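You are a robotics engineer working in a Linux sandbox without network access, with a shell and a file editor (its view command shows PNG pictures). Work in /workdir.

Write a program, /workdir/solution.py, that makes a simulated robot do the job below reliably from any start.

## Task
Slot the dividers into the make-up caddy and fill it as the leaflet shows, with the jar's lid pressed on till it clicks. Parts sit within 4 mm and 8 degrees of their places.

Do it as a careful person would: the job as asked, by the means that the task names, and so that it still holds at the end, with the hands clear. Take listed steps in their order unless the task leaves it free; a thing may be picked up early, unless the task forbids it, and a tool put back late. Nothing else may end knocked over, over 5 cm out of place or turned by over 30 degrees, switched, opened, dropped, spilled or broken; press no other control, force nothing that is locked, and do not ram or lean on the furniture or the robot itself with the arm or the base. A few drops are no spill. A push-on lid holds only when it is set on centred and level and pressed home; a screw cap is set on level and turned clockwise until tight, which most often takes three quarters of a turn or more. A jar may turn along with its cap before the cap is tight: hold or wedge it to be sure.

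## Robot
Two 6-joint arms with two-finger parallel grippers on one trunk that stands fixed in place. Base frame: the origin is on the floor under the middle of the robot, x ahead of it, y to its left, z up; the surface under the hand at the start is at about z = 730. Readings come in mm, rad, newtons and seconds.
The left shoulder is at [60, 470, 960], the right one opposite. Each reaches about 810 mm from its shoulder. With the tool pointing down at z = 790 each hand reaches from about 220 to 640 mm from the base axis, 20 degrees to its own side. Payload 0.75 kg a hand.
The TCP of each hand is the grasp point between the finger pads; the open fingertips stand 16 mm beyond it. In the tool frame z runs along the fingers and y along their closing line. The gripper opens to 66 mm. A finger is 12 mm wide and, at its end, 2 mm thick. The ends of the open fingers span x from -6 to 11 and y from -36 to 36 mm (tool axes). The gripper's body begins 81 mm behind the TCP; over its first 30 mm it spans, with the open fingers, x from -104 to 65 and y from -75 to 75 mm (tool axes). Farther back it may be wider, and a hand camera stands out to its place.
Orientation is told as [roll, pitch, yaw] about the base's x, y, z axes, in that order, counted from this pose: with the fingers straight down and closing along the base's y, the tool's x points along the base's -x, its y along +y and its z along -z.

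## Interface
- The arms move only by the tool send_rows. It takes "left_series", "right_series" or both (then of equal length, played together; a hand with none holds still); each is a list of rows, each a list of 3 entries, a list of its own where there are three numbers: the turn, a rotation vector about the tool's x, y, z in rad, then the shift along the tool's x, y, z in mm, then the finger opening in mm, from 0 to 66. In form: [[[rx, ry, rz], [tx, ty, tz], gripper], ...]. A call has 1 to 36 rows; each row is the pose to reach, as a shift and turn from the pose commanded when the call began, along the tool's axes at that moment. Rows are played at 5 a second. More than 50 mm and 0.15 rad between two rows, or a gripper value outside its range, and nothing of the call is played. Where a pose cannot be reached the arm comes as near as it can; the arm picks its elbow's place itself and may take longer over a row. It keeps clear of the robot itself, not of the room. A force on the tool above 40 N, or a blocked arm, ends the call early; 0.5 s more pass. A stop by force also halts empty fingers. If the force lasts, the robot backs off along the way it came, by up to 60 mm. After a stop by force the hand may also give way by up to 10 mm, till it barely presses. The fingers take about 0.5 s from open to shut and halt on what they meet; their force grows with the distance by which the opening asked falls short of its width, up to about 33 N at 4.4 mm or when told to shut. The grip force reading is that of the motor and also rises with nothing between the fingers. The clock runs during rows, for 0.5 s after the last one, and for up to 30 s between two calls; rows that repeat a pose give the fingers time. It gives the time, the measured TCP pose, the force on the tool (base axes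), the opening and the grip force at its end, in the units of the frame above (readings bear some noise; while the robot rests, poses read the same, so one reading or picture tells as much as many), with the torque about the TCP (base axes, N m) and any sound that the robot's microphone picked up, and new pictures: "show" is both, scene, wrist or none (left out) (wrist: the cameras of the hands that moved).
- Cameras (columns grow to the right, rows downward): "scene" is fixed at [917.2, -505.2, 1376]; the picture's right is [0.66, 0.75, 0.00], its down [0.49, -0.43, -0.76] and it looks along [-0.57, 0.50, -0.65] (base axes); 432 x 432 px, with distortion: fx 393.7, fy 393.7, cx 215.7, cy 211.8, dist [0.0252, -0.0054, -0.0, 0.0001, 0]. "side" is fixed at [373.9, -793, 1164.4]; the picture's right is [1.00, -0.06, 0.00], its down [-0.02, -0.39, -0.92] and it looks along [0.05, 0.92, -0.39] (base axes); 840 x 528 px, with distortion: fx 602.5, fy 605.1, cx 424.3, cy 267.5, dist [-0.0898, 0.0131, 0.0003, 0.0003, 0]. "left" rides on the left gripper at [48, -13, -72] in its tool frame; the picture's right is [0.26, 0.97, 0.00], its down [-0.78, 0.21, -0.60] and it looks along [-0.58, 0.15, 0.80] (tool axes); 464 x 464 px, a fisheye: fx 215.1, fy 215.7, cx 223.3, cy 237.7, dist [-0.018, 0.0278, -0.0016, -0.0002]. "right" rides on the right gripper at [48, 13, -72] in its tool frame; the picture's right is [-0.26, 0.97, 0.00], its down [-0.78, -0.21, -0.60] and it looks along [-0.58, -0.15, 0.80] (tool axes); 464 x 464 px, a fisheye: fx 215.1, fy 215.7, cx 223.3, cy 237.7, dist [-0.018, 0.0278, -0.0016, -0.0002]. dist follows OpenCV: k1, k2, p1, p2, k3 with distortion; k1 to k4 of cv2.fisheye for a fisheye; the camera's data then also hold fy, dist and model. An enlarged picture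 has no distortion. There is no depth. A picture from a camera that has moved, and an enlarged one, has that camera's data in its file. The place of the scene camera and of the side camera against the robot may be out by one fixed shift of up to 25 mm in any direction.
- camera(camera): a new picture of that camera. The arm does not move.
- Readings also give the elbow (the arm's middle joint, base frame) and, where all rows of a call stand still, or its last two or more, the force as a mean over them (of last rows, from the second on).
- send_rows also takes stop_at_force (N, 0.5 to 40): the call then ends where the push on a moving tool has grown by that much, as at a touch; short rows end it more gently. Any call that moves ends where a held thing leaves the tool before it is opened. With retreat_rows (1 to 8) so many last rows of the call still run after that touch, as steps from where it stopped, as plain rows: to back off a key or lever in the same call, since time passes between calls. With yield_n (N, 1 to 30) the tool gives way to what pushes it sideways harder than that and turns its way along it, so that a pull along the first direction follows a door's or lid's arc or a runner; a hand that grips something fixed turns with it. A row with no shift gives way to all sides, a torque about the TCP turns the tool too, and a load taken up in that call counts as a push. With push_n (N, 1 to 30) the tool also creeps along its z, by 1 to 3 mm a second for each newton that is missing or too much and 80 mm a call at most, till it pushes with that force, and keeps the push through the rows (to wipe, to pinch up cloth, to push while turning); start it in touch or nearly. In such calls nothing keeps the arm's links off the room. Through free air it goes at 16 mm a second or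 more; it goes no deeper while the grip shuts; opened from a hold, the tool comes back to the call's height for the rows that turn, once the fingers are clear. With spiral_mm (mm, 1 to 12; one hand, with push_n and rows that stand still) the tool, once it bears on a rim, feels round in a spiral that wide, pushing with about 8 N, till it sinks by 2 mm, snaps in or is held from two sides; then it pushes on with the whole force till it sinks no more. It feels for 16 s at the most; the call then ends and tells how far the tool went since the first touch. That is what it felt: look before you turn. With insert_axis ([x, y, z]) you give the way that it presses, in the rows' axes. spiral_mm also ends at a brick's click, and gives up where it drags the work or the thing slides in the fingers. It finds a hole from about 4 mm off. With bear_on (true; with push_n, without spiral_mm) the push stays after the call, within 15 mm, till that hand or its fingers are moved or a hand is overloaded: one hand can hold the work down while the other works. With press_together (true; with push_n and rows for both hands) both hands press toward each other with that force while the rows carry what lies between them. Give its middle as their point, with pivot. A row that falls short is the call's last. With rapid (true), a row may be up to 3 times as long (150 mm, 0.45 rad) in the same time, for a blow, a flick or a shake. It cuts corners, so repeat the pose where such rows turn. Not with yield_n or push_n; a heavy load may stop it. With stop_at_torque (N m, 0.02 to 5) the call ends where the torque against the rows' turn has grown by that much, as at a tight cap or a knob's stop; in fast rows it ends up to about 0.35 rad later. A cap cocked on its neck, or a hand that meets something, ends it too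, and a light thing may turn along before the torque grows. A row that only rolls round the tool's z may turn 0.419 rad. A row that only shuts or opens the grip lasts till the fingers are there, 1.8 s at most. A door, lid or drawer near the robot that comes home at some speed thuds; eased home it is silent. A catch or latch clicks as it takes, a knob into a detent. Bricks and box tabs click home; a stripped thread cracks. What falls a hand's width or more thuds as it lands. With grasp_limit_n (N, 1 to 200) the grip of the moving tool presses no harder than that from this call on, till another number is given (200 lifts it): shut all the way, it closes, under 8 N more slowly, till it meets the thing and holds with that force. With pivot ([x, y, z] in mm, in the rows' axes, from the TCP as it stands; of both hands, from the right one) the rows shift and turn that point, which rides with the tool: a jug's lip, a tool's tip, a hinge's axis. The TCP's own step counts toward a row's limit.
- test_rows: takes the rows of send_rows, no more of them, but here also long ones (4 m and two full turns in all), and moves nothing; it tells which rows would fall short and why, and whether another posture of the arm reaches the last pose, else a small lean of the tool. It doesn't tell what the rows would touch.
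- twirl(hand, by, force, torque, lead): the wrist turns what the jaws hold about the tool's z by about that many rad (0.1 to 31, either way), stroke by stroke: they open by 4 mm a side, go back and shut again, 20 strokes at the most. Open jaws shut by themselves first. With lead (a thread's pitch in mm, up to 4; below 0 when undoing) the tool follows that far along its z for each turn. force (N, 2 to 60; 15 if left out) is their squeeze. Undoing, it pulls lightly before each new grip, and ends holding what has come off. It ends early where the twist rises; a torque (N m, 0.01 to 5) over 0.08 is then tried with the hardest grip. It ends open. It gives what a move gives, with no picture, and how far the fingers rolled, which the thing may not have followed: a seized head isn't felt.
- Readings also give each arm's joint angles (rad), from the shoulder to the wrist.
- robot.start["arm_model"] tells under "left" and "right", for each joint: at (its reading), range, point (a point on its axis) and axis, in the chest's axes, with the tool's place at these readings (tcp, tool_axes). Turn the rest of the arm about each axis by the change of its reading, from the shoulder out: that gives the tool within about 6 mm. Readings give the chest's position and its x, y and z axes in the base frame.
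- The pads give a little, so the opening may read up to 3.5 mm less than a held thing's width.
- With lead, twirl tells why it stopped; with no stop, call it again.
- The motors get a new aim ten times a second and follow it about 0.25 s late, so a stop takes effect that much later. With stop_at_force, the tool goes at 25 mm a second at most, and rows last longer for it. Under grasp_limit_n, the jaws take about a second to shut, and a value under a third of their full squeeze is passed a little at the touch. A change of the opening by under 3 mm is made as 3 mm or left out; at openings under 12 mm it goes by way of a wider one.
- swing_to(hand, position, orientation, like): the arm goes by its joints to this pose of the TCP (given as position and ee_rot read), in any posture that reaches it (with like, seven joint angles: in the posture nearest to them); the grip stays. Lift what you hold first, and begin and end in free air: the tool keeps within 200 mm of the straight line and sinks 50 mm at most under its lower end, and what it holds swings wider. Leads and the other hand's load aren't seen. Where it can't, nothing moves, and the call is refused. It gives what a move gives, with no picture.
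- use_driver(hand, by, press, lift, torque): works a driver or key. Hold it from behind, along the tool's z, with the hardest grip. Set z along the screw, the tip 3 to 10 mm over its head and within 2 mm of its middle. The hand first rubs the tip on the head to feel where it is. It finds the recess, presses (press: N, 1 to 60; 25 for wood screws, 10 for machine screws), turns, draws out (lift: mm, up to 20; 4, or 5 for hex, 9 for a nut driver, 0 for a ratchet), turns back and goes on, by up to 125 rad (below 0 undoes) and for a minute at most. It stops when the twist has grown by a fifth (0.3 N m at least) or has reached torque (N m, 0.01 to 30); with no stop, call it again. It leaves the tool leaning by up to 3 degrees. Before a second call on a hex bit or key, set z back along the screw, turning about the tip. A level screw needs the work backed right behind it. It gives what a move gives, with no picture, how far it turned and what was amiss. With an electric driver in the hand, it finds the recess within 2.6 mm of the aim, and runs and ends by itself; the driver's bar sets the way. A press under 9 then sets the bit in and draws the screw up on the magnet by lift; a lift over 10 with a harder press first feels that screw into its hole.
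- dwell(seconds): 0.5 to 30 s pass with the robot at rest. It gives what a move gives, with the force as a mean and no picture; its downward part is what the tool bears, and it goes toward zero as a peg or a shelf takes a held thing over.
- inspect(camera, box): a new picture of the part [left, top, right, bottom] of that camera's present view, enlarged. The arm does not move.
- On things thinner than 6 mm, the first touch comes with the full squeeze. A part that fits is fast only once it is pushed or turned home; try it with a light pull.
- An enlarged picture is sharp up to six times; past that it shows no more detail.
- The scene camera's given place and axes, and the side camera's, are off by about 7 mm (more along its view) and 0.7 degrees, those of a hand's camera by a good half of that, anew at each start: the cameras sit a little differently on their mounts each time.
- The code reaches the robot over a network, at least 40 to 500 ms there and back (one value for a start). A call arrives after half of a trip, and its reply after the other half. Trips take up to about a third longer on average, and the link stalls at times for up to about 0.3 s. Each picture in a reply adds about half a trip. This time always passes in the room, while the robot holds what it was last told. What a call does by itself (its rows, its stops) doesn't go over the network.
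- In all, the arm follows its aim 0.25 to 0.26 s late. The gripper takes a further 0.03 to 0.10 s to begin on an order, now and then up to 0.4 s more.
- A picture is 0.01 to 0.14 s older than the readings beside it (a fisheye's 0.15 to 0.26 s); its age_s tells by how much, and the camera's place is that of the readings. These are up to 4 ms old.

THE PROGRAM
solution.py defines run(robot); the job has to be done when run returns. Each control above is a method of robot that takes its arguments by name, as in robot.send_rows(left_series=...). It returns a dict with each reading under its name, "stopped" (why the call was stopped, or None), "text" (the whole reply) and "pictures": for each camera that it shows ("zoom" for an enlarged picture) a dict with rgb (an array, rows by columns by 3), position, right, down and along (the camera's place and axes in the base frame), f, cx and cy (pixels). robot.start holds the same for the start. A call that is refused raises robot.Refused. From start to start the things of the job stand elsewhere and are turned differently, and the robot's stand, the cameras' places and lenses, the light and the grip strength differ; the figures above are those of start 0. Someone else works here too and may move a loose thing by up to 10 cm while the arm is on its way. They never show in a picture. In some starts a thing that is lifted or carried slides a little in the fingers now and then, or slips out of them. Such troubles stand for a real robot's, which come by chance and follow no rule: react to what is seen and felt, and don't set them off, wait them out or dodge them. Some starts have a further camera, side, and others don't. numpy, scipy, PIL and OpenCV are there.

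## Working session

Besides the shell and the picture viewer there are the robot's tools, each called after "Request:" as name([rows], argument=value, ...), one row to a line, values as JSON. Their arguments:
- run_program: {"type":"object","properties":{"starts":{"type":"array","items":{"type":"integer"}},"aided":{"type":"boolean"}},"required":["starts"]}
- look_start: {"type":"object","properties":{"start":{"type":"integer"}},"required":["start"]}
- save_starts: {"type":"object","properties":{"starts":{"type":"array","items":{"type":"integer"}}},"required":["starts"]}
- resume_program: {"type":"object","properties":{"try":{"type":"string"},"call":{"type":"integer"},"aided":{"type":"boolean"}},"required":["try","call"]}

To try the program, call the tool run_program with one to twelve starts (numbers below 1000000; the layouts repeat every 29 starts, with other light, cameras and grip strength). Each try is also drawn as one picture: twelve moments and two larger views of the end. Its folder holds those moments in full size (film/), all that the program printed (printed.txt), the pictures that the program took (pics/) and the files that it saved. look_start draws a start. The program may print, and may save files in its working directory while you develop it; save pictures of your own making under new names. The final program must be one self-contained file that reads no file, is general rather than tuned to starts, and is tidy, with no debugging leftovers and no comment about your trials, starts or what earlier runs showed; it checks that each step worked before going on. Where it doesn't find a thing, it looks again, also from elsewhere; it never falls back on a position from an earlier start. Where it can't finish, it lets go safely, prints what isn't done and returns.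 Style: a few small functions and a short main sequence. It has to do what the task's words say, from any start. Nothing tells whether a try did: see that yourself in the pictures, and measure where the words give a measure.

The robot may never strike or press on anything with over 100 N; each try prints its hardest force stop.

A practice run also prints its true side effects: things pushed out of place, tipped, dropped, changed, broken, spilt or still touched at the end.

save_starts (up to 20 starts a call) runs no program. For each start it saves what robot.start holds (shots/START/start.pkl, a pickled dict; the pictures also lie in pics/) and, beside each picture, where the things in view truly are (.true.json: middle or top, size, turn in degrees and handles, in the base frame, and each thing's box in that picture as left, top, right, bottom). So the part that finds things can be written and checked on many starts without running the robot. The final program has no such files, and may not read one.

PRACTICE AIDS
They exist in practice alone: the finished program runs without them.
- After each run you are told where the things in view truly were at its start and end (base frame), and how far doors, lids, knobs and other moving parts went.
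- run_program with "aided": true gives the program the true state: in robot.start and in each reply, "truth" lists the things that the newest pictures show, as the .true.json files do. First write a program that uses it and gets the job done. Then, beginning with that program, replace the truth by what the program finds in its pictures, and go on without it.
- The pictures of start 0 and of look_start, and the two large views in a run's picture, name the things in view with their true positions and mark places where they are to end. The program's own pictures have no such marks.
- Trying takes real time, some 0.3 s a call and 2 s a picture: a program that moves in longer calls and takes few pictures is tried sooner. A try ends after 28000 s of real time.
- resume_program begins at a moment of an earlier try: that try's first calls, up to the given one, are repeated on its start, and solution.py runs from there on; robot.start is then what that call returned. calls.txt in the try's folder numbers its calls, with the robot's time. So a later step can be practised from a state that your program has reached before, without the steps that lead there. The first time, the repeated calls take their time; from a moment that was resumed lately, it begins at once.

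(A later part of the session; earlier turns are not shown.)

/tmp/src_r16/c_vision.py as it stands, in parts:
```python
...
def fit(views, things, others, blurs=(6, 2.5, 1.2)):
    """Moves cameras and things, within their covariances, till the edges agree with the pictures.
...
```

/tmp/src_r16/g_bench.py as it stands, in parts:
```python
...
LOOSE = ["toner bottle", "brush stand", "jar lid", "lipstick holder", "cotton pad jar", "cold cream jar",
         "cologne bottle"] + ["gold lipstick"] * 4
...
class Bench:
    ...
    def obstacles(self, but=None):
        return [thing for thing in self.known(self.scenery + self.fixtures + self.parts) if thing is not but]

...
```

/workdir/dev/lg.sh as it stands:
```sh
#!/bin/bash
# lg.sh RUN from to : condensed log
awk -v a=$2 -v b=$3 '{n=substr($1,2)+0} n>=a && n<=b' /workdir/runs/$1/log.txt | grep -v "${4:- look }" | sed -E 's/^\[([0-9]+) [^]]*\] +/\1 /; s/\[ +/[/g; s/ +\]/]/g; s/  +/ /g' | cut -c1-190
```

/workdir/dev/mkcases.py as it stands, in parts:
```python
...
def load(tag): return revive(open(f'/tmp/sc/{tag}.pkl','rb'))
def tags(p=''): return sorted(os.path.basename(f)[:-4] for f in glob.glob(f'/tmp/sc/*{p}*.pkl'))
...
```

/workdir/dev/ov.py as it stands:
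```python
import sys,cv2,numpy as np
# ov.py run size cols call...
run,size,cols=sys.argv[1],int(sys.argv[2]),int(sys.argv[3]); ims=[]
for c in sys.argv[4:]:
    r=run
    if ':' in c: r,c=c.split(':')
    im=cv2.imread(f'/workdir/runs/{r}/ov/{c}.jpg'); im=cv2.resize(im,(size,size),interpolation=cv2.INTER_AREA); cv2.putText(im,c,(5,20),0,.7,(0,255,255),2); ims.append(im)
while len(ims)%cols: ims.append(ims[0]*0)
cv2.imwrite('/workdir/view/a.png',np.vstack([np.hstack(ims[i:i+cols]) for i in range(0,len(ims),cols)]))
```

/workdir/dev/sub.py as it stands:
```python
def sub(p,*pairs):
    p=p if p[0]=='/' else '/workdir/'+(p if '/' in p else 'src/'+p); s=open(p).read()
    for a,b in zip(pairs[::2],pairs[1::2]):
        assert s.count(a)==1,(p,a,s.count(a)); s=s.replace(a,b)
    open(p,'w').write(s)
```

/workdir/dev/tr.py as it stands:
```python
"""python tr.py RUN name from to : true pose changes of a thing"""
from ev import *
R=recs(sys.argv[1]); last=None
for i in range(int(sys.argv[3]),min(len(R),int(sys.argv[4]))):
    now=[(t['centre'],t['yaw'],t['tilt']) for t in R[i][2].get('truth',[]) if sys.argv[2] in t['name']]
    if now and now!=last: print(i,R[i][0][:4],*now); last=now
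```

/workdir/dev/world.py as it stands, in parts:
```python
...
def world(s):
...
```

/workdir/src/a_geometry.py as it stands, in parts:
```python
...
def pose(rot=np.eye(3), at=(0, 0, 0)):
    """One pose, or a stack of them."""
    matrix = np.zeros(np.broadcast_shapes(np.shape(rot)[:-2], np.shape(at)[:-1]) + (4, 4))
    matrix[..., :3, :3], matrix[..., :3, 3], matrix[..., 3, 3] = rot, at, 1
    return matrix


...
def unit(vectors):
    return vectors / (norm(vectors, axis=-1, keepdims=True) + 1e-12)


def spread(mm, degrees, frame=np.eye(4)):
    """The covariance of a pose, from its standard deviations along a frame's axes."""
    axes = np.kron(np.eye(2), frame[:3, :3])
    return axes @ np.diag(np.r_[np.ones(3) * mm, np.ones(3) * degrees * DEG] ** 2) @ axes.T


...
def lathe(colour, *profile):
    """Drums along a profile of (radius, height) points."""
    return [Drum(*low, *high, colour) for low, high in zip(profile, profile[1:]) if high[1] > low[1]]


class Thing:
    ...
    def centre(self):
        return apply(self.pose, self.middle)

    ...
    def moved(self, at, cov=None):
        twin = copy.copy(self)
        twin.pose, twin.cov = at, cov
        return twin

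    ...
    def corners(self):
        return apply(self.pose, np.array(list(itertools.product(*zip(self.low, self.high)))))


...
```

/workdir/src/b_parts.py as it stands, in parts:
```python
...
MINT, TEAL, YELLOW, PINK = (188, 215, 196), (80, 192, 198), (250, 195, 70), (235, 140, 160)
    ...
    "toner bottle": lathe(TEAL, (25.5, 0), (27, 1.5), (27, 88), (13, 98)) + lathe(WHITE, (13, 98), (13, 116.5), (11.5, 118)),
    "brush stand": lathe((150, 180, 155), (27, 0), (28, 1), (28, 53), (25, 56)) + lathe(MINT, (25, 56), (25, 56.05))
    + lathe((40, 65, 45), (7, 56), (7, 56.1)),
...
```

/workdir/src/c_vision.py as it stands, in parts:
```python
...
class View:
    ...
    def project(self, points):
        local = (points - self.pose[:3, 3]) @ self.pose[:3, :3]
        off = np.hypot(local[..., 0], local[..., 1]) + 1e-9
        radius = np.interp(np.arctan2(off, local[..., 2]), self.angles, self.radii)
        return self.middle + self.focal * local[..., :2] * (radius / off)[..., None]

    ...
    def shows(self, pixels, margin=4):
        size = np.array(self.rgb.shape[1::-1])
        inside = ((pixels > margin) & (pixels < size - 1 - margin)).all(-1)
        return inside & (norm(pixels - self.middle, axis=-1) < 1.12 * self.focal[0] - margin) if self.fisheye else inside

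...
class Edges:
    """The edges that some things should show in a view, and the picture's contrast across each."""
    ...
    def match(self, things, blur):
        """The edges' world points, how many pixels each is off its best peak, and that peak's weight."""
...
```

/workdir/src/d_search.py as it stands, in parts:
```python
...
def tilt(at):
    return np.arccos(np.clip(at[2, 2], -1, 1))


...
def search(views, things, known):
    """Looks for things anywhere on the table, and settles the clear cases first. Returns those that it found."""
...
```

View /workdir/view/a.png

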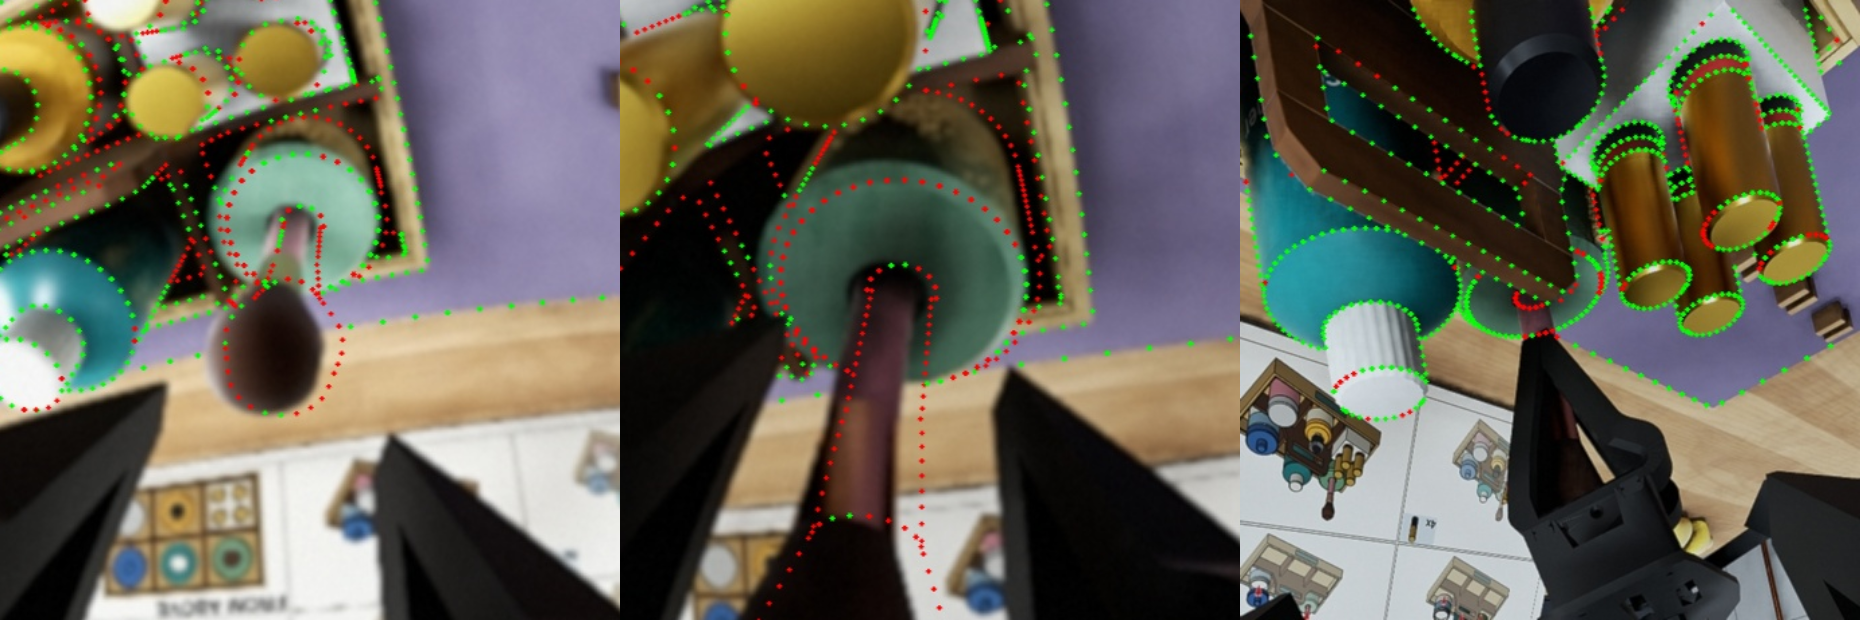

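```bash
cd /workdir/dev && sed -n 36,80p track.py; cat trackall.sh trackrep.py trackrep2.py; cat > t54.py <<'E'
"""per-edge found share and bias of each part, at true poses (first surveys)"""
from mkcases import *
import collections
acc=collections.defaultdict(list); err=collections.defaultdict(list)
for tag in [t for t in tags() if t.endswith('_0') and not re.search('10[38]',t)][::int(os.environ.get('K',2))]:
    b,views,tr=load(tag); s=int(tag.split('start')[1].split('_')[0])%29; W=[p for p in world(s)[2] if p.name in LOOSE]; known=b.obstacles()+W
    for t in W:
        if tilt(t.pose)>.01 or not any(a in t.name for a in sys.argv[1:] or ['']): continue
        others=[k for k in known if k is not t]
        for v in views:
            if norm(v.pose[:3,3]-t.centre())>340 or not v.shows(v.project(t.centre()),30): continue
            v=copy.copy(v); v.cov=spread(.01,.001); tw=t.moved(t.pose,spread((1.5,1.5,.5),.05)); m=fit([v],[tw],others,(3,1.2))[tw]
            if m.count<30: continue
            err[t.name].append([norm((tw.pose-t.pose)[:2,3]),m.share])
            e=Edges(v,[tw],others,3); p,miss,w=e.match([tw],.9); _,miss2,w2=e.match([tw],1.5)
            out=unit(e.local*(1,1,0))@tw.pose[:3,:3].T; k=((v.project(p+.1*out)-v.project(p))*e.across).sum(1)*10
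            zs=np.unique(np.concatenate([so.corners[:,2] for so in t.solids]).round(1))
            for l,ww,mm,kk,w3 in zip(e.local,w,miss2,k,w2):
                ring=np.abs(zs-l[2]).min()<.06
                key=(t.name,'ring',round(l[2]),round(np.hypot(*l[:2])) if 'holder' not in t.name else abs(l[:2]).max()>28) if ring else (t.name,'side',round(zs[zs<l[2]].max()),0)
                acc[key].append((ww>.12,mm/kk if w3>.1 and abs(kk)>.4 else np.nan))
for n in err:
    print(n,'err %.2f share %.2f |'%tuple(np.mean(err[n],0)),' '.join(f'{k[1][0]}z{k[2]}r{k[3]}:{np.mean([a for a,_ in v]):.2f}/{len(v)//len(err[n])}/{np.nanmedian([b for _,b in v]):+.1f}' for k,v in sorted(acc.items()) if k[0]==n and len(v)>len(err[n])))
E
python t54.py
```

```text
    if c is not None and norm(c[:2]-(0,45))<130: out.append(('exa',T.i,part.name,part.centre()-c-(b.tray.centre()-true('caddy tray',0))*(1,1,0),bool(b.carrier())))
  Bench.register,Bench.examine=register,examine
  for run in sys.argv[2:]:
    T=Rep(run); out=[]; last={'caddy tray':np.array([0,45,16.])}; Bi=inverse(true_board(T.start['truth'])); true('caddy tray',0); bad=0
    for n,name in list(moves(run))[:int(os.environ.get('N',16))]:
        T.i=n; T.b=b=state(run,n,T)
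        try: move(b,step_of(b,name))
        except (AssertionError,Trouble,IndexError): bad+=1
    pickle.dump(out,open(f'/tmp/tk_{sys.argv[1]}_{run}.pkl','wb'))
#!/bin/bash
# trackall.sh TAG : frozen copy of src
rm -rf /tmp/src_tk_$1 /tmp/tk_$1_0*; cp -r ${2:-/workdir/src} /tmp/src_tk_$1; cd /workdir/dev; export SRC=/tmp/src_tk_$1
python track.py $1 015_start99 015_start96 015_start102 & python track.py $1 015_start110 015_start97 015_start105; wait
import sys,glob,pickle,numpy as np
from numpy.linalg import norm
D={t:{(f.split(f'tk_{t}_')[1][:-4],o[0],o[1]):o for f in glob.glob(f'/tmp/tk_{t}_0*.pkl') for o in pickle.load(open(f,'rb'))} for t in sys.argv[1:]}
keys=sorted(set.intersection(*[set(d) for d in D.values()]))
keys=[k for k in keys if k[1]=='reg' or min(norm(d[k][3]) for d in D.values())<12]
q=lambda a:' '.join('%.2f'%v for v in (np.sqrt(np.mean(np.square(a))),*np.percentile(a,(90,98,100))))
for t,d in D.items():
    r=[d[k] for k in keys if k[1]=='reg']; e=[d[k] for k in keys if k[1]=='exa']
    print(t,len(d),len(keys),'tray',q([norm(o[3]) for o in r]),'| share %.3f div %.3f'%(sum(o[4]*o[5] for o in r)/sum(o[5] for o in r),sum(o[6] for o in r)/sum(o[7] for o in r)),'| held',q([norm(o[3][:2]) for o in e if o[4]]),'| left',q([norm(o[3][:2]) for o in e if not o[4]]),'| z',q([abs(o[3][2]) for o in e]))
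    w=sorted([k for k in keys if k[1]=='exa'],key=lambda k:-norm(d[k][3]))[:6]; print('    ',*[f'{k[0][9:]}:{k[2]} {d[k][2][:7]} {norm(d[k][3]):.1f}' for k in w])
import sys,glob,pickle,numpy as np,itertools
from numpy.linalg import norm
for t in sys.argv[1:]:
  for f in sorted(glob.glob(f'/tmp/tk_{t}_0*.pkl')):
    O=pickle.load(open(f,'rb')); s=''
    for kind,lim in (('reg',2.8),('exa',3)):
      for bad,g in itertools.groupby([o for o in O if o[0]==kind],key=lambda o:norm(o[3])>lim):
        g=list(g)
        if bad: s+=f" {'T' if kind=='reg' else g[0][2][:5]}{g[0][1]}-{g[-1][1]}:{max((o[3] for o in g),key=norm).round().astype(int)}".replace('  ',' ')
    print(t,f.split('start')[1][:-4],s)
cotton pad jar err 0.65 share 0.88 | rz24r27:0.95/16/-0.1 rz48r27:0.97/17/+0.1 rz52r25:0.23/5/-0.2 rz52r27:0.93/16/+0.5 rz58r25:0.90/15/+0.3 sz24r0:0.97/1/-0.0 sz48r0:1.00/1/+0.2
toner bottle err 0.71 share 0.91 | rz2r27:0.93/11/+0.0 rz88r27:0.94/31/+0.1 rz98r13:1.00/12/-0.0 rz116r13:0.78/16/+0.1 rz118r12:0.90/2/+0.8 sz2r0:0.90/20/-0.0 sz98r0:0.99/2/+0.2
brush stand err 0.59 share 0.71 | rz1r28:0.82/11/-0.0 rz53r28:0.99/14/-0.1 rz56r7:0.99/16/-0.4 rz56r25:0.59/67/+1.0 sz1r0:0.71/8/-0.5
jar lid err 0.61 share 0.94 | rz0r28:0.79/8/-0.4 rz12r28:0.99/34/-0.1 rz13r9:0.87/4/+0.3 rz13r26:1.00/8/+0.6 rz25r9:0.91/6/-0.3
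cold cream jar err 1.01 share 0.91 | rz2r27:0.95/10/+0.1 rz42r27:1.00/2/+0.1 rz42r28:0.93/7/-0.2 rz56r27:0.95/3/-0.4 rz56r28:0.93/31/-0.5 rz58r26:0.97/2/+0.3 sz2r0:0.78/3/+0.2
cologne bottle err 0.49 share 0.91 | rz2r26:0.62/6/+0.0 rz14r26:0.86/13/+0.6 rz40r26:0.99/13/-0.5 rz50r26:0.92/28/+0.3 rz62r13:0.94/5/-0.5 rz82r13:1.00/9/-0.2 rz84r11:1.00/1/+0.5 sz63r0:1.00/1/-0.9
lipstick holder err 0.67 share 0.95 | rz0rTrue:1.00/1/+0.4 rz52rFalse:0.97/97/-0.5 rz52rTrue:0.91/33/+0.5 sz0r0:0.96/4/+0.3
gold lipstick err 1.01 share 0.87 | rz0r10:0.97/5/-0.6 rz30r10:0.94/5/+0.2 rz34r10:0.74/7/+1.0 rz68r10:0.90/15/-0.4 rz70r8:0.90/2/+0.3 sz0r0:0.91/4/-0.6 sz34r0:0.90/6/-0.6
```

```bash
cd /workdir/dev && python - <<'E'
from sub import sub
sub('b_parts.py','''(28, 1), (28, 53), (25, 56)) + lathe(MINT, (25, 56), (25, 56.05))''','''(28, 1), (28, 53)) + lathe(MINT, (28, 53), (25, 56))''')
E
python t54.py stand; ./lc.sh 018_start129 0 1600 | grep -E "SURVEY|TROUBLE|PLAN|DONE|MOVE|ENTER|HOME|grasp|next" | cut -c1-100 | awk '{printf "%s; ", $0} /DONE|TROUBLE|SURVEY/{print ""}' | head -40
```

```text
brush stand err 0.46 share 0.92 | rz1r28:0.82/11/-0.3 rz53r28:0.99/34/+0.0 rz56r7:1.00/16/-0.4 rz56r25:1.00/2/+0.9 sz1r0:0.70/8/-0.6
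19 SURVEY lost [] short[-219 0 0] short[-268 0 0] handl[-318 0 0] blush[326 116 0] toner[170 111 0] ; 
19 PLAN gold^ gold^ short short handl toner pad stand lid blush holde cream colog gold gold gold gol; 19 MOVE gold lipstick to board; 19 grasp gold lipstick cost 3.0 right Grip(x=0, z=53, width=20, opening=30) lean 42; 26 next goal cost 1.0 [-100. -120. 0.]; 34 ENTER True; 38 HOME True; 42 DONE gold lipstick in board [0.1 0.3 0.] tray [0.1 45.]; 
42 MOVE gold lipstick to board; 42 grasp gold lipstick cost 7.7 right Grip(x=0, z=16, width=20, opening=30) lean 132; 54 next air cost 4.9 [-79.6 12.2 259.]; 56 grasp gold lipstick cost 5.7 left Grip(x=0, z=53, width=20, opening=30) lean 30; 68 next goal cost 0.9 [-0. -80. 0.]; 77 ENTER True; 87 HOME False; 93 ENTER True; 103 HOME False; 107 ENTER True; 117 HOME False; 121 ENTER True; 130 HOME False; 135 ENTER True; 145 HOME False; 151 ENTER True; 161 HOME True; 165 DONE gold lipstick in board [-0.3 0.5 -0.] tray [-0.7 45.8]; 
165 MOVE short divider to tray; 165 grasp short divider cost 7.6 left Grip(x=16, z=22, width=5, opening=20) lean -30; 174 next air cost 6.5 [-64.9 16.9 243.7]; 177 grasp short divider cost 7.5 right Grip(x=-16, z=22, width=5, opening=20) lean 30; 189 next goal cost 1.3 [37.6 44.8 6.]; 205 ENTER False; 214 ENTER False; 226 ENTER False; 243 ENTER False; 256 ENTER False; 272 ENTER True; 277 HOME True; 281 DONE short divider in tray [0.7 -0.8 -0.] tray [-3.4 40.1]; 
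281 MOVE short divider to tray; 281 grasp short divider cost 6.6 left Grip(x=-16, z=22, width=5, opening=20) lean 30; 291 next goal cost 5.1 [-41. 40.8 6.]; 308 ENTER False; 325 ENTER True; 341 HOME False; 357 ENTER True; 373 HOME False; 385 ENTER False; 397 ENTER True; 413 HOME False; 427 ENTER True; 443 HOME False; 444 TROUBLE the short divider does not go into its place; 
467 SURVEY lost [] short[29 44 6] short[-46 45 8] handl[-319 0 0] blush[326 116 0] toner[170 110 0] ; 
467 MOVE short divider to tray; 468 next goal cost 2.6 [-46.9 43.9 6.]; 487 ENTER True; 503 HOME False; 517 ENTER True; 533 HOME False; 549 ENTER True; 565 HOME False; 576 ENTER False; 588 ENTER False; 604 ENTER True; 619 HOME False; 620 TROUBLE the short divider does not go into its place; 
643 SURVEY lost [] short[26 49 6] short[-49 47 8] handl[-319 0 0] blush[326 116 0] toner[170 110 0] ; 
643 MOVE short divider to tray; 644 next goal cost 3.0 [-50.4 47.3 6.]; 662 ENTER True; 678 HOME False; 691 ENTER False; 703 ENTER False; 718 ENTER True; 733 HOME False; 746 ENTER False; 759 ENTER False; 760 TROUBLE the short divider does not go into its place; 
783 SURVEY lost [] short[19 50 6] short[-54 51 32] handl[-319 0 0] blush[325 116 0] toner[170 110 0]; 
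783 MOVE short divider to tray; 784 next air cost 11.0 [-63.1 13.7 253.2]; 786 grasp short divider cost 11.9 right Grip(x=-44, z=22, width=5, opening=20) lean 84; 797 next air cost 10.1 [-131.7 9.9 228.3]; 799 grasp short divider cost 7.9 left Grip(x=-16, z=22, width=5, opening=20) lean 36; 810 next goal cost 2.2 [-57.9 49.4 6.]; 829 ENTER True; 844 HOME False; 857 ENTER False; 872 ENTER True; 879 HOME True; 883 DONE short divider in tray [0.4 -0.2 -0.] tray [-17.7 54.4]; 
883 PLAN handl toner pad stand lid blush holde cream colog gold gold gold gold handl:6.3 toner:1.9 p; 883 MOVE handle divider to tray; 883 grasp handle divider cost 6.3 left Grip(x=38, z=82, width=6, opening=24) lean -12; 894 next air cost 5.2 [-24.8 30.4 196.5]; 896 grasp handle divider cost 5.9 right Grip(x=0, z=87, width=6, opening=24) lean 42; 908 next goal cost 1.1 [-17.3 54.3 6.]; 926 ENTER False; 942 ENTER False; 954 ENTER False; 969 ENTER False; 982 ENTER False; 999 ENTER False; 1000 TROUBLE the handle divider does not go into its place; 
1023 SURVEY lost [] short[20 57 6] short[-56 54 6] handl[-20 57 23] blush[326 116 0] toner[170 111 0; 
1023 MOVE handle divider to tray; 1024 next goal cost 1.6 [-18.4 55.5 6.]; 1042 ENTER False; 1059 ENTER True; 1063 HOME True; 1067 DONE handle divider in tray [-0.3 0.9 -0.] tray [-19.4 55.9]; 
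1067 PLAN toner pad stand lid blush holde cream colog gold gold gold gold toner:1.9 pad:4.7 stand:3.; 1067 MOVE toner bottle to tray; 1067 grasp toner bottle cost 1.9 right Grip(x=0, z=106, width=26, opening=42) lean 36; 1075 next goal cost 1.0 [-21. 91.3 6.1]; 1089 ENTER True; 1093 HOME True; 1097 DONE toner bottle in tray [-0.4 1.4 -0.] tray [-19.5 55.6]; 
1097 MOVE cotton pad jar to tray; 1097 grasp cotton pad jar cost 3.6 right Grip(x=0, z=44, width=54, opening=66) lean 36; 1107 next goal cost 2.4 [55.1 94.7 6.1]; 1122 ENTER True; 1126 HOME True; 1136 DONE cotton pad jar in tray [-0.6 0.8 -0.] tray [-19. 54.9]; 
1136 MOVE brush stand to tray; 1136 grasp brush stand cost 3.5 left Grip(x=-3, z=47, width=56, opening=66) lean 36; 1145 next goal cost 2.3 [-96.6 87.4 6.1]; 1163 ENTER True; 1167 HOME True; 1174 DONE brush stand in tray [-0.4 0.9 -0.] tray [-19. 55.6]; 
1174 MOVE jar lid to cotton pad jar; 1174 grasp jar lid cost 1.9 right Grip(x=0, z=22, width=18, opening=34) lean 24; 1182 next goal cost 0.9 [55.5 94.7 58.6]; 1194 ENTER True; 1200 HOME True; 1206 TROUBLE the closed jar has not stayed in its place; 
1229 SURVEY lost [] short[19 57 6] short[-57 54 6] handl[-19 55 6] blush[326 117 0] toner[-22 93 6] ; 
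1229 PLAN close blush holde cream colog gold gold gold gold close:1.9 blush:3.3 holde:6.7 cream:1.9 ; 1229 MOVE closed jar to tray; 1229 grasp closed jar cost 1.9 right Grip(x=0, z=74.5, width=18, opening=34) lean 30; 1242 HOME True; 1246 DONE closed jar in tray [-0.6 0.7 -0.] tray [-18.8 55.2]; 
1246 MOVE blusher brush to brush stand; 1246 grasp blusher brush cost 3.3 right Grip(x=0, z=90, width=12, opening=40) lean 54; 1256 next goal cost 1.6 [-97.2 87.4 20.1]; 1270 ENTER True; 1274 HOME True; 1278 DONE blusher brush in brush stand [-0.7 0.3 0.] tray [-19.9 55.6]; 
1278 MOVE lipstick holder to tray; 1278 grasp lipstick holder cost 6.4 left Grip(x=0, z=44, width=58, opening=66) lean -18; 1286 next goal cost 5.4 [-93.3 16.1 6.]; 1304 ENTER True; 1309 HOME True; 1313 DONE lipstick holder in tray [-0.1 -0.5 0.] tray [-19.4 55.7]; 
1313 MOVE cold cream jar to tray; 1313 grasp cold cream jar cost 1.9 right Grip(x=0, z=46, width=55, opening=66) lean 18; 1322 next goal cost 1.1 [58.5 24.1 6.]; 1337 ENTER True; 1342 HOME True; 1349 DONE cold cream jar in tray [0.1 -1.1 0.] tray [-18.8 55.6]; 
1349 MOVE cologne bottle to tray; 1349 grasp cologne bottle cost 1.7 right Grip(x=0, z=70, width=26, opening=40) lean 24; 1358 next goal cost 0.8 [-17.3 20.1 6.]; 1372 ENTER True; 1376 HOME True; 1380 DONE cologne bottle in tray [-0.7 0.2 -0.] tray [-19.8 55.6]; 
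1380 MOVE gold lipstick to lipstick holder; 1380 grasp gold lipstick cost 1.9 left Grip(x=0, z=53, width=20, opening=30) lean 30; 1389 next goal cost 1.0 [-79.9 30.8 32.]; 1408 ENTER True; 1413 HOME True; 1426 DONE gold lipstick in lipstick holder [-0.1 -0.1 -0.] tray [-19.5 55.6]; 
1426 MOVE gold lipstick to lipstick holder; 1426 grasp gold lipstick cost 2.1 left Grip(x=0, z=53, width=20, opening=30) lean 30; 1436 next goal cost 1.1 [-109.1 30. 32.]; 1453 ENTER True; 1457 HOME True; 1461 DONE gold lipstick in lipstick holder [0.8 0.8 0.] tray [-19.1 55.3]; 
1461 MOVE gold lipstick to lipstick holder; 1461 grasp gold lipstick cost 2.2 right Grip(x=0, z=53, width=20, opening=30) lean 36; 1469 next goal cost 1.3 [-78.5 3.1 32.]; 1488 ENTER True; 1493 HOME True; 1503 DONE gold lipstick in lipstick holder [0.2 -0.6 -0.] tray [-19.8 55.3]; 
1503 MOVE gold lipstick to lipstick holder; 1503 grasp gold lipstick cost 2.2 left Grip(x=0, z=53, width=20, opening=30) lean 24; 1513 next goal cost 1.5 [-108.5 2. 32.]; 1531 ENTER True; 1535 HOME True; 1539 DONE gold lipstick in lipstick holder [0.5 0.9 0.] tray [-19.3 55.3]; 
1562 SURVEY lost [] short[19 57 6] short[-57 53 6] handl[-19 55 6] blush[-97 86 20] toner[-22 92 6] ; 
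```

```bash
cd /workdir/dev && ./lg.sh 018_start129 68 88 zzz | cut -c1-150; python tr.py 018_start129 "gold" 74 90 | cut -c1-200; ./lg.sh 018_start129 484 503 zzz | cut -c1-150;  python tr.py 018_start129 "short" 484 504 | cut -c1-200; python tr.py 018_start129 "tray" 484 504 | cut -c1-200
```

```text
68 r 27r at [369.7 -125.9 294.] off [2.5 0.3 4.][0.1 0.1 0.2] F [2.2 -0.3 -0.4] w 30.6
68 next goal cost 0.9 [-0. -80. 0.]
69 l 35r at [-3.1 -82. 78.3] off [-2.1 -1.4 -5.6][0.2 0.2 -0.4] F [0.2 0. 3.1] w 18.5
70 r 21r at [121.7 -124.2 208.8] off [-0.4 1.4 1.9][0.2 0.1 -0.3] F [0.6 -0.6 -0.4] w 66.0
71 look r 0.89/729 [0.6 -0.1 -0.7][-0.1 0.2 0.] toner 0.91/95[0.8 1.8 0.] gold 0.75/59[-1.6 1.4 0.]
72 look l 0.87/399 [-0.9 0.1 -0.8][-0.2 -0.4 -0.1] 
73 look r zoom 0.86/149 [0.2 0.2 0.3][-0.1 0. 0.] 
73 exam 0.72/160 0.77/195 [-0.5 -0.5 -0.2][-0.7 -0.2 -0.1] part at [-2.8 -81.7 14.3] tilt [0. 0.5] yaw -0.5
74 l 6r at [-2.2 -81.8 64.6] off [-1.4 -0.8 -1.9][-0.5 0.4 0.1] F [-4.4 6. 3.1] w 18.5
75 l 9r at [-0.4 -81. 68.] off [0.4 -0.1 1.5][0.2 0. 0.1] F [0.8 -1.7 4.1] w 18.5
76 look l 0.87/355 [-0.1 0.3 0.7][-0.1 -0. -0.1] 
77 look r zoom 0.85/85 [0.1 0.1 0.1][-0. -0. 0.] 
77 exam 0.70/160 0.81/192 [-0.3 -0.3 1.3][-0.4 -0.4 -0.1] part at [-0. -80.2 5.9] tilt [-0.3 0.2] yaw 0.0
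77 ENTER True
78 l 4r at [1.9 -79.4 64.9] off [2.1 1.5 3.1][0.4 -0.5 -0.] F [-5.7 11.2 2.4] w 18.5
79 l 3r at [2.4 -79.4 64.6] off [2.6 1.5 2.8][0.6 -0.3 0.1] F [-4.6 8. 5.9] w 18.5
80 l 3r at [2.6 -79.2 65.] off [2.8 1.7 3.2][0.7 -0.4 0.] F [-2.8 5.6 1.9] w 18.5
81 look l 0.89/344 [-0.2 0.2 0.1][-0. -0. 0.] 
82 look r zoom 0.83/58 [0.1 0.1 0.][-0. 0. 0.] 
82 exam 0.56/160 0.85/194 [0.2 0.9 0.4][0.2 1.2 0.1] part at [3.4 -76.6 2.7] tilt [0.9 -0.9] yaw 0.1
83 l 6r at [0.3 -80.1 64.5] off [2.3 1.3 3.][0.3 -0.4 -0.2] F [7.8 -14.6 0.4] w 18.5
84 l 3r at [-0.3 -80.4 64.6] off [1.6 1. 3.2][0.2 -0.7 -0.2] F [4.3 -9.3 -0.6] w 18.5
85 l 3r at [-1. -80.5 64.6] off [0.9 1. 3.1][0.1 -0.5 0.1] F [1.4 -4.7 1.] w 18.5
86 look l 0.85/348 [-0.1 -0. 0.1][-0. 0. -0.] 
87 look r zoom 0.89/65 [0.1 0.1 0.][-0. 0. 0.] 
87 exam 0.54/163 0.84/194 [-0. 0.1 -0.2][-0. 0.4 -0.] part at [1.4 -78.9 2.] tilt [-0.1 -0.1] yaw 0.1
87 HOME False
88 l 3r at [-2.2 -81.7 69.8] off [0.2 -0.2 -2.8][-0.2 0.2 0.1] F [7. -11.9 -0.6] w 18.5
74 send ([278.0, -51.0, 765.0], -173.0, 0) ([334.0, 35.0, 775.0], 168.0, 0) ([436.0, -227.0, 775.0], -53.0, 0) ([368.0, -65.0, 776.0], -21.0, 1)
75 send ([278.0, -51.0, 765.0], -173.0, 0) ([334.0, 35.0, 775.0], 168.0, 0) ([436.0, -227.0, 775.0], -53.0, 0) ([369.0, -67.0, 779.0], -21.0, 1)
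78 send ([278.0, -51.0, 765.0], -173.0, 0) ([334.0, 35.0, 775.0], 168.0, 0) ([436.0, -227.0, 775.0], -53.0, 0) ([370.0, -70.0, 775.0], -21.0, 1)
79 send ([278.0, -51.0, 765.0], -173.0, 0) ([334.0, 35.0, 775.0], 168.0, 0) ([436.0, -227.0, 775.0], -53.0, 0) ([371.0, -70.0, 775.0], -21.0, 2)
80 send ([278.0, -51.0, 765.0], -173.0, 0) ([334.0, 35.0, 775.0], 168.0, 0) ([436.0, -227.0, 775.0], -53.0, 0) ([371.0, -70.0, 776.0], -21.0, 2)
81 came ([278.0, -51.0, 765.0], -173.0, 0) ([334.0, 35.0, 775.0], 168.0, 0) ([436.0, -227.0, 775.0], -53.0, 0) ([371.0, -71.0, 776.0], -21.0, 2)
83 send ([278.0, -51.0, 765.0], -173.0, 0) ([334.0, 35.0, 775.0], 168.0, 0) ([436.0, -227.0, 775.0], -53.0, 0) ([369.0, -69.0, 775.0], -21.0, 1)
84 send ([278.0, -51.0, 765.0], -173.0, 0) ([334.0, 35.0, 775.0], 168.0, 0) ([436.0, -227.0, 775.0], -53.0, 0) ([369.0, -68.0, 775.0], -21.0, 1)
88 send ([278.0, -51.0, 765.0], -173.0, 0) ([334.0, 35.0, 775.0], 168.0, 0) ([436.0, -227.0, 775.0], -53.0, 0) ([368.0, -66.0, 780.0], -21.0, 0)
89 send ([278.0, -51.0, 765.0], -173.0, 0) ([334.0, 35.0, 775.0], 168.0, 0) ([436.0, -227.0, 775.0], -53.0, 0) ([369.0, -68.0, 779.0], -21.0, 1)
484 look r zoom 0.84/572 [-0.1 0. 0.1][-0. -0. 0.] 
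484 exam 0.66/131 0.85/127 [-0.1 -0.5 -0.3][-1. -0.3 -0.1] part at [-47.1 43. 25.2] tilt [-0.3 1.] yaw 90.0
485 l 5r at [-47.3 26.1 47.] off [0.6 -0.4 0.8][-0.3 0. 0.] F [-1. 2.7 2.7] w 4.2
486 look l 0.83/268 [0.1 -0.1 0.2][-0. -0. 0.] 
487 look r zoom 0.84/564 [-0.1 0.1 0.1][-0. -0. 0.] 
487 exam 0.54/116 0.89/113 [0.1 -0.4 0.6][0.2 0.5 -0.2] part at [-46.8 43.1 17.3] tilt [0.5 0.] yaw 89.8
487 ENTER True
488 l 5r at [-47.1 26.5 37.9] off [0.9 -0.2 3.1][0.1 0.2 -0.1] F [-4.2 7.3 5.1] w 4.2
489 l 3r at [-46.3 27.5 37.5] off [1.6 0.8 2.7][0.4 -0. -0.1] F [-2.2 3.5 7.7] w 4.2
490 l 3r at [-46.3 27.7 37.4] off [1.7 1. 2.5][0.6 -0. -0.1] F [-12.7 16.4 13.1] w 4.2
491 l 3r at [-46.2 27.8 37.3] off [1.8 1.1 2.4][0.5 0.1 -0.1] F [2.2 -8.3 12.7] w 4.2
492 l 3r at [-46.3 27.7 37.1] off [1.7 1. 2.3][0.7 -0.1 -0.4] F [-4.4 5.2 15.6] w 4.2
493 l 3r at [-46.5 27.8 37.4] off [1.5 1.1 2.6][0.4 0. -0.4] F [-7.4 9.8 5.9] w 4.2
494 look l 0.82/220 [0. -0.5 -0.1][-0. -0. -0.] 
495 look r zoom 0.84/536 [-0.1 0. 0.1][-0. -0. 0.] 
495 exam 0.50/108 0.75/118 [-0.1 -0.4 -0.2][-0.5 0.2 0.1] part at [-45.9 44.8 7.5] tilt [0.2 0.] yaw 89.8
496 l 4r at [-46.5 27.3 37.3] off [1.2 -0.1 2.6][0.5 0. -0.3] F [8.1 -17.5 -0.4] w 4.2
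497 l 3r at [-46.5 27.3 37.2] off [1.2 -0.1 2.5][0.6 -0. -0.3] F [7.8 -14.1 2.5] w 4.2
498 l 3r at [-46.7 27.2 37.2] off [1. -0.2 2.5][0.5 0. -0.3] F [1. -0.1 4.2] w 4.2
499 l 3r at [-46.7 27.2 37.1] off [1. -0.2 2.4][0.5 0. -0.3] F [5.1 -9.9 7.] w 4.2
500 l 3r at [-46.7 27.1 37.] off [1. -0.3 2.3][0.5 -0.1 -0.5] F [1.2 -3.3 10.6] w 4.2
501 l 3r at [-46.8 26.5 37.5] off [0.8 -0.9 2.8][0.4 0.2 -0.4] F [1.5 -2.6 -1.3] w 4.2
502 look l 0.81/220 [0. 0.1 -0.][-0. -0. 0.] 
503 look r zoom 0.85/541 [-0. 0.1 0.1][-0. -0. 0.] 
503 exam 0.49/105 0.76/118 [-0. 0.1 -0.][-0.4 0.2 -0.] part at [-46.4 44.3 7.9] tilt [0.4 0.1] yaw 89.7
503 HOME False
484 insp ([494.0, -26.0, 782.0], -3.0, 2) ([490.0, -102.0, 764.0], 177.0, 0)
485 send ([494.0, -26.0, 774.0], -3.0, 2) ([490.0, -102.0, 764.0], 177.0, 0)
488 send ([495.0, -27.0, 764.0], -3.0, 2) ([491.0, -102.0, 764.0], 177.0, 0)
489 send ([496.0, -27.0, 764.0], -3.0, 2) ([491.0, -103.0, 764.0], 177.0, 0)
493 send ([496.0, -27.0, 764.0], -3.0, 2) ([492.0, -103.0, 764.0], 177.0, 0)
501 send ([496.0, -27.0, 764.0], -3.0, 2) ([491.0, -103.0, 764.0], 177.0, 0)
502 came ([496.0, -27.0, 764.0], -3.0, 2) ([491.0, -102.0, 764.0], 177.0, 0)
484 insp ([493.0, -65.0, 756.0], -93.0, 0)
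489 send ([494.0, -65.0, 756.0], -93.0, 0)
```

```bash
cd /workdir/dev && rm -f ../view/a.png; python ov.py 018_start129 640 3 87a 87b 503a 503b 487a 487b
```

```text
(no output)
```

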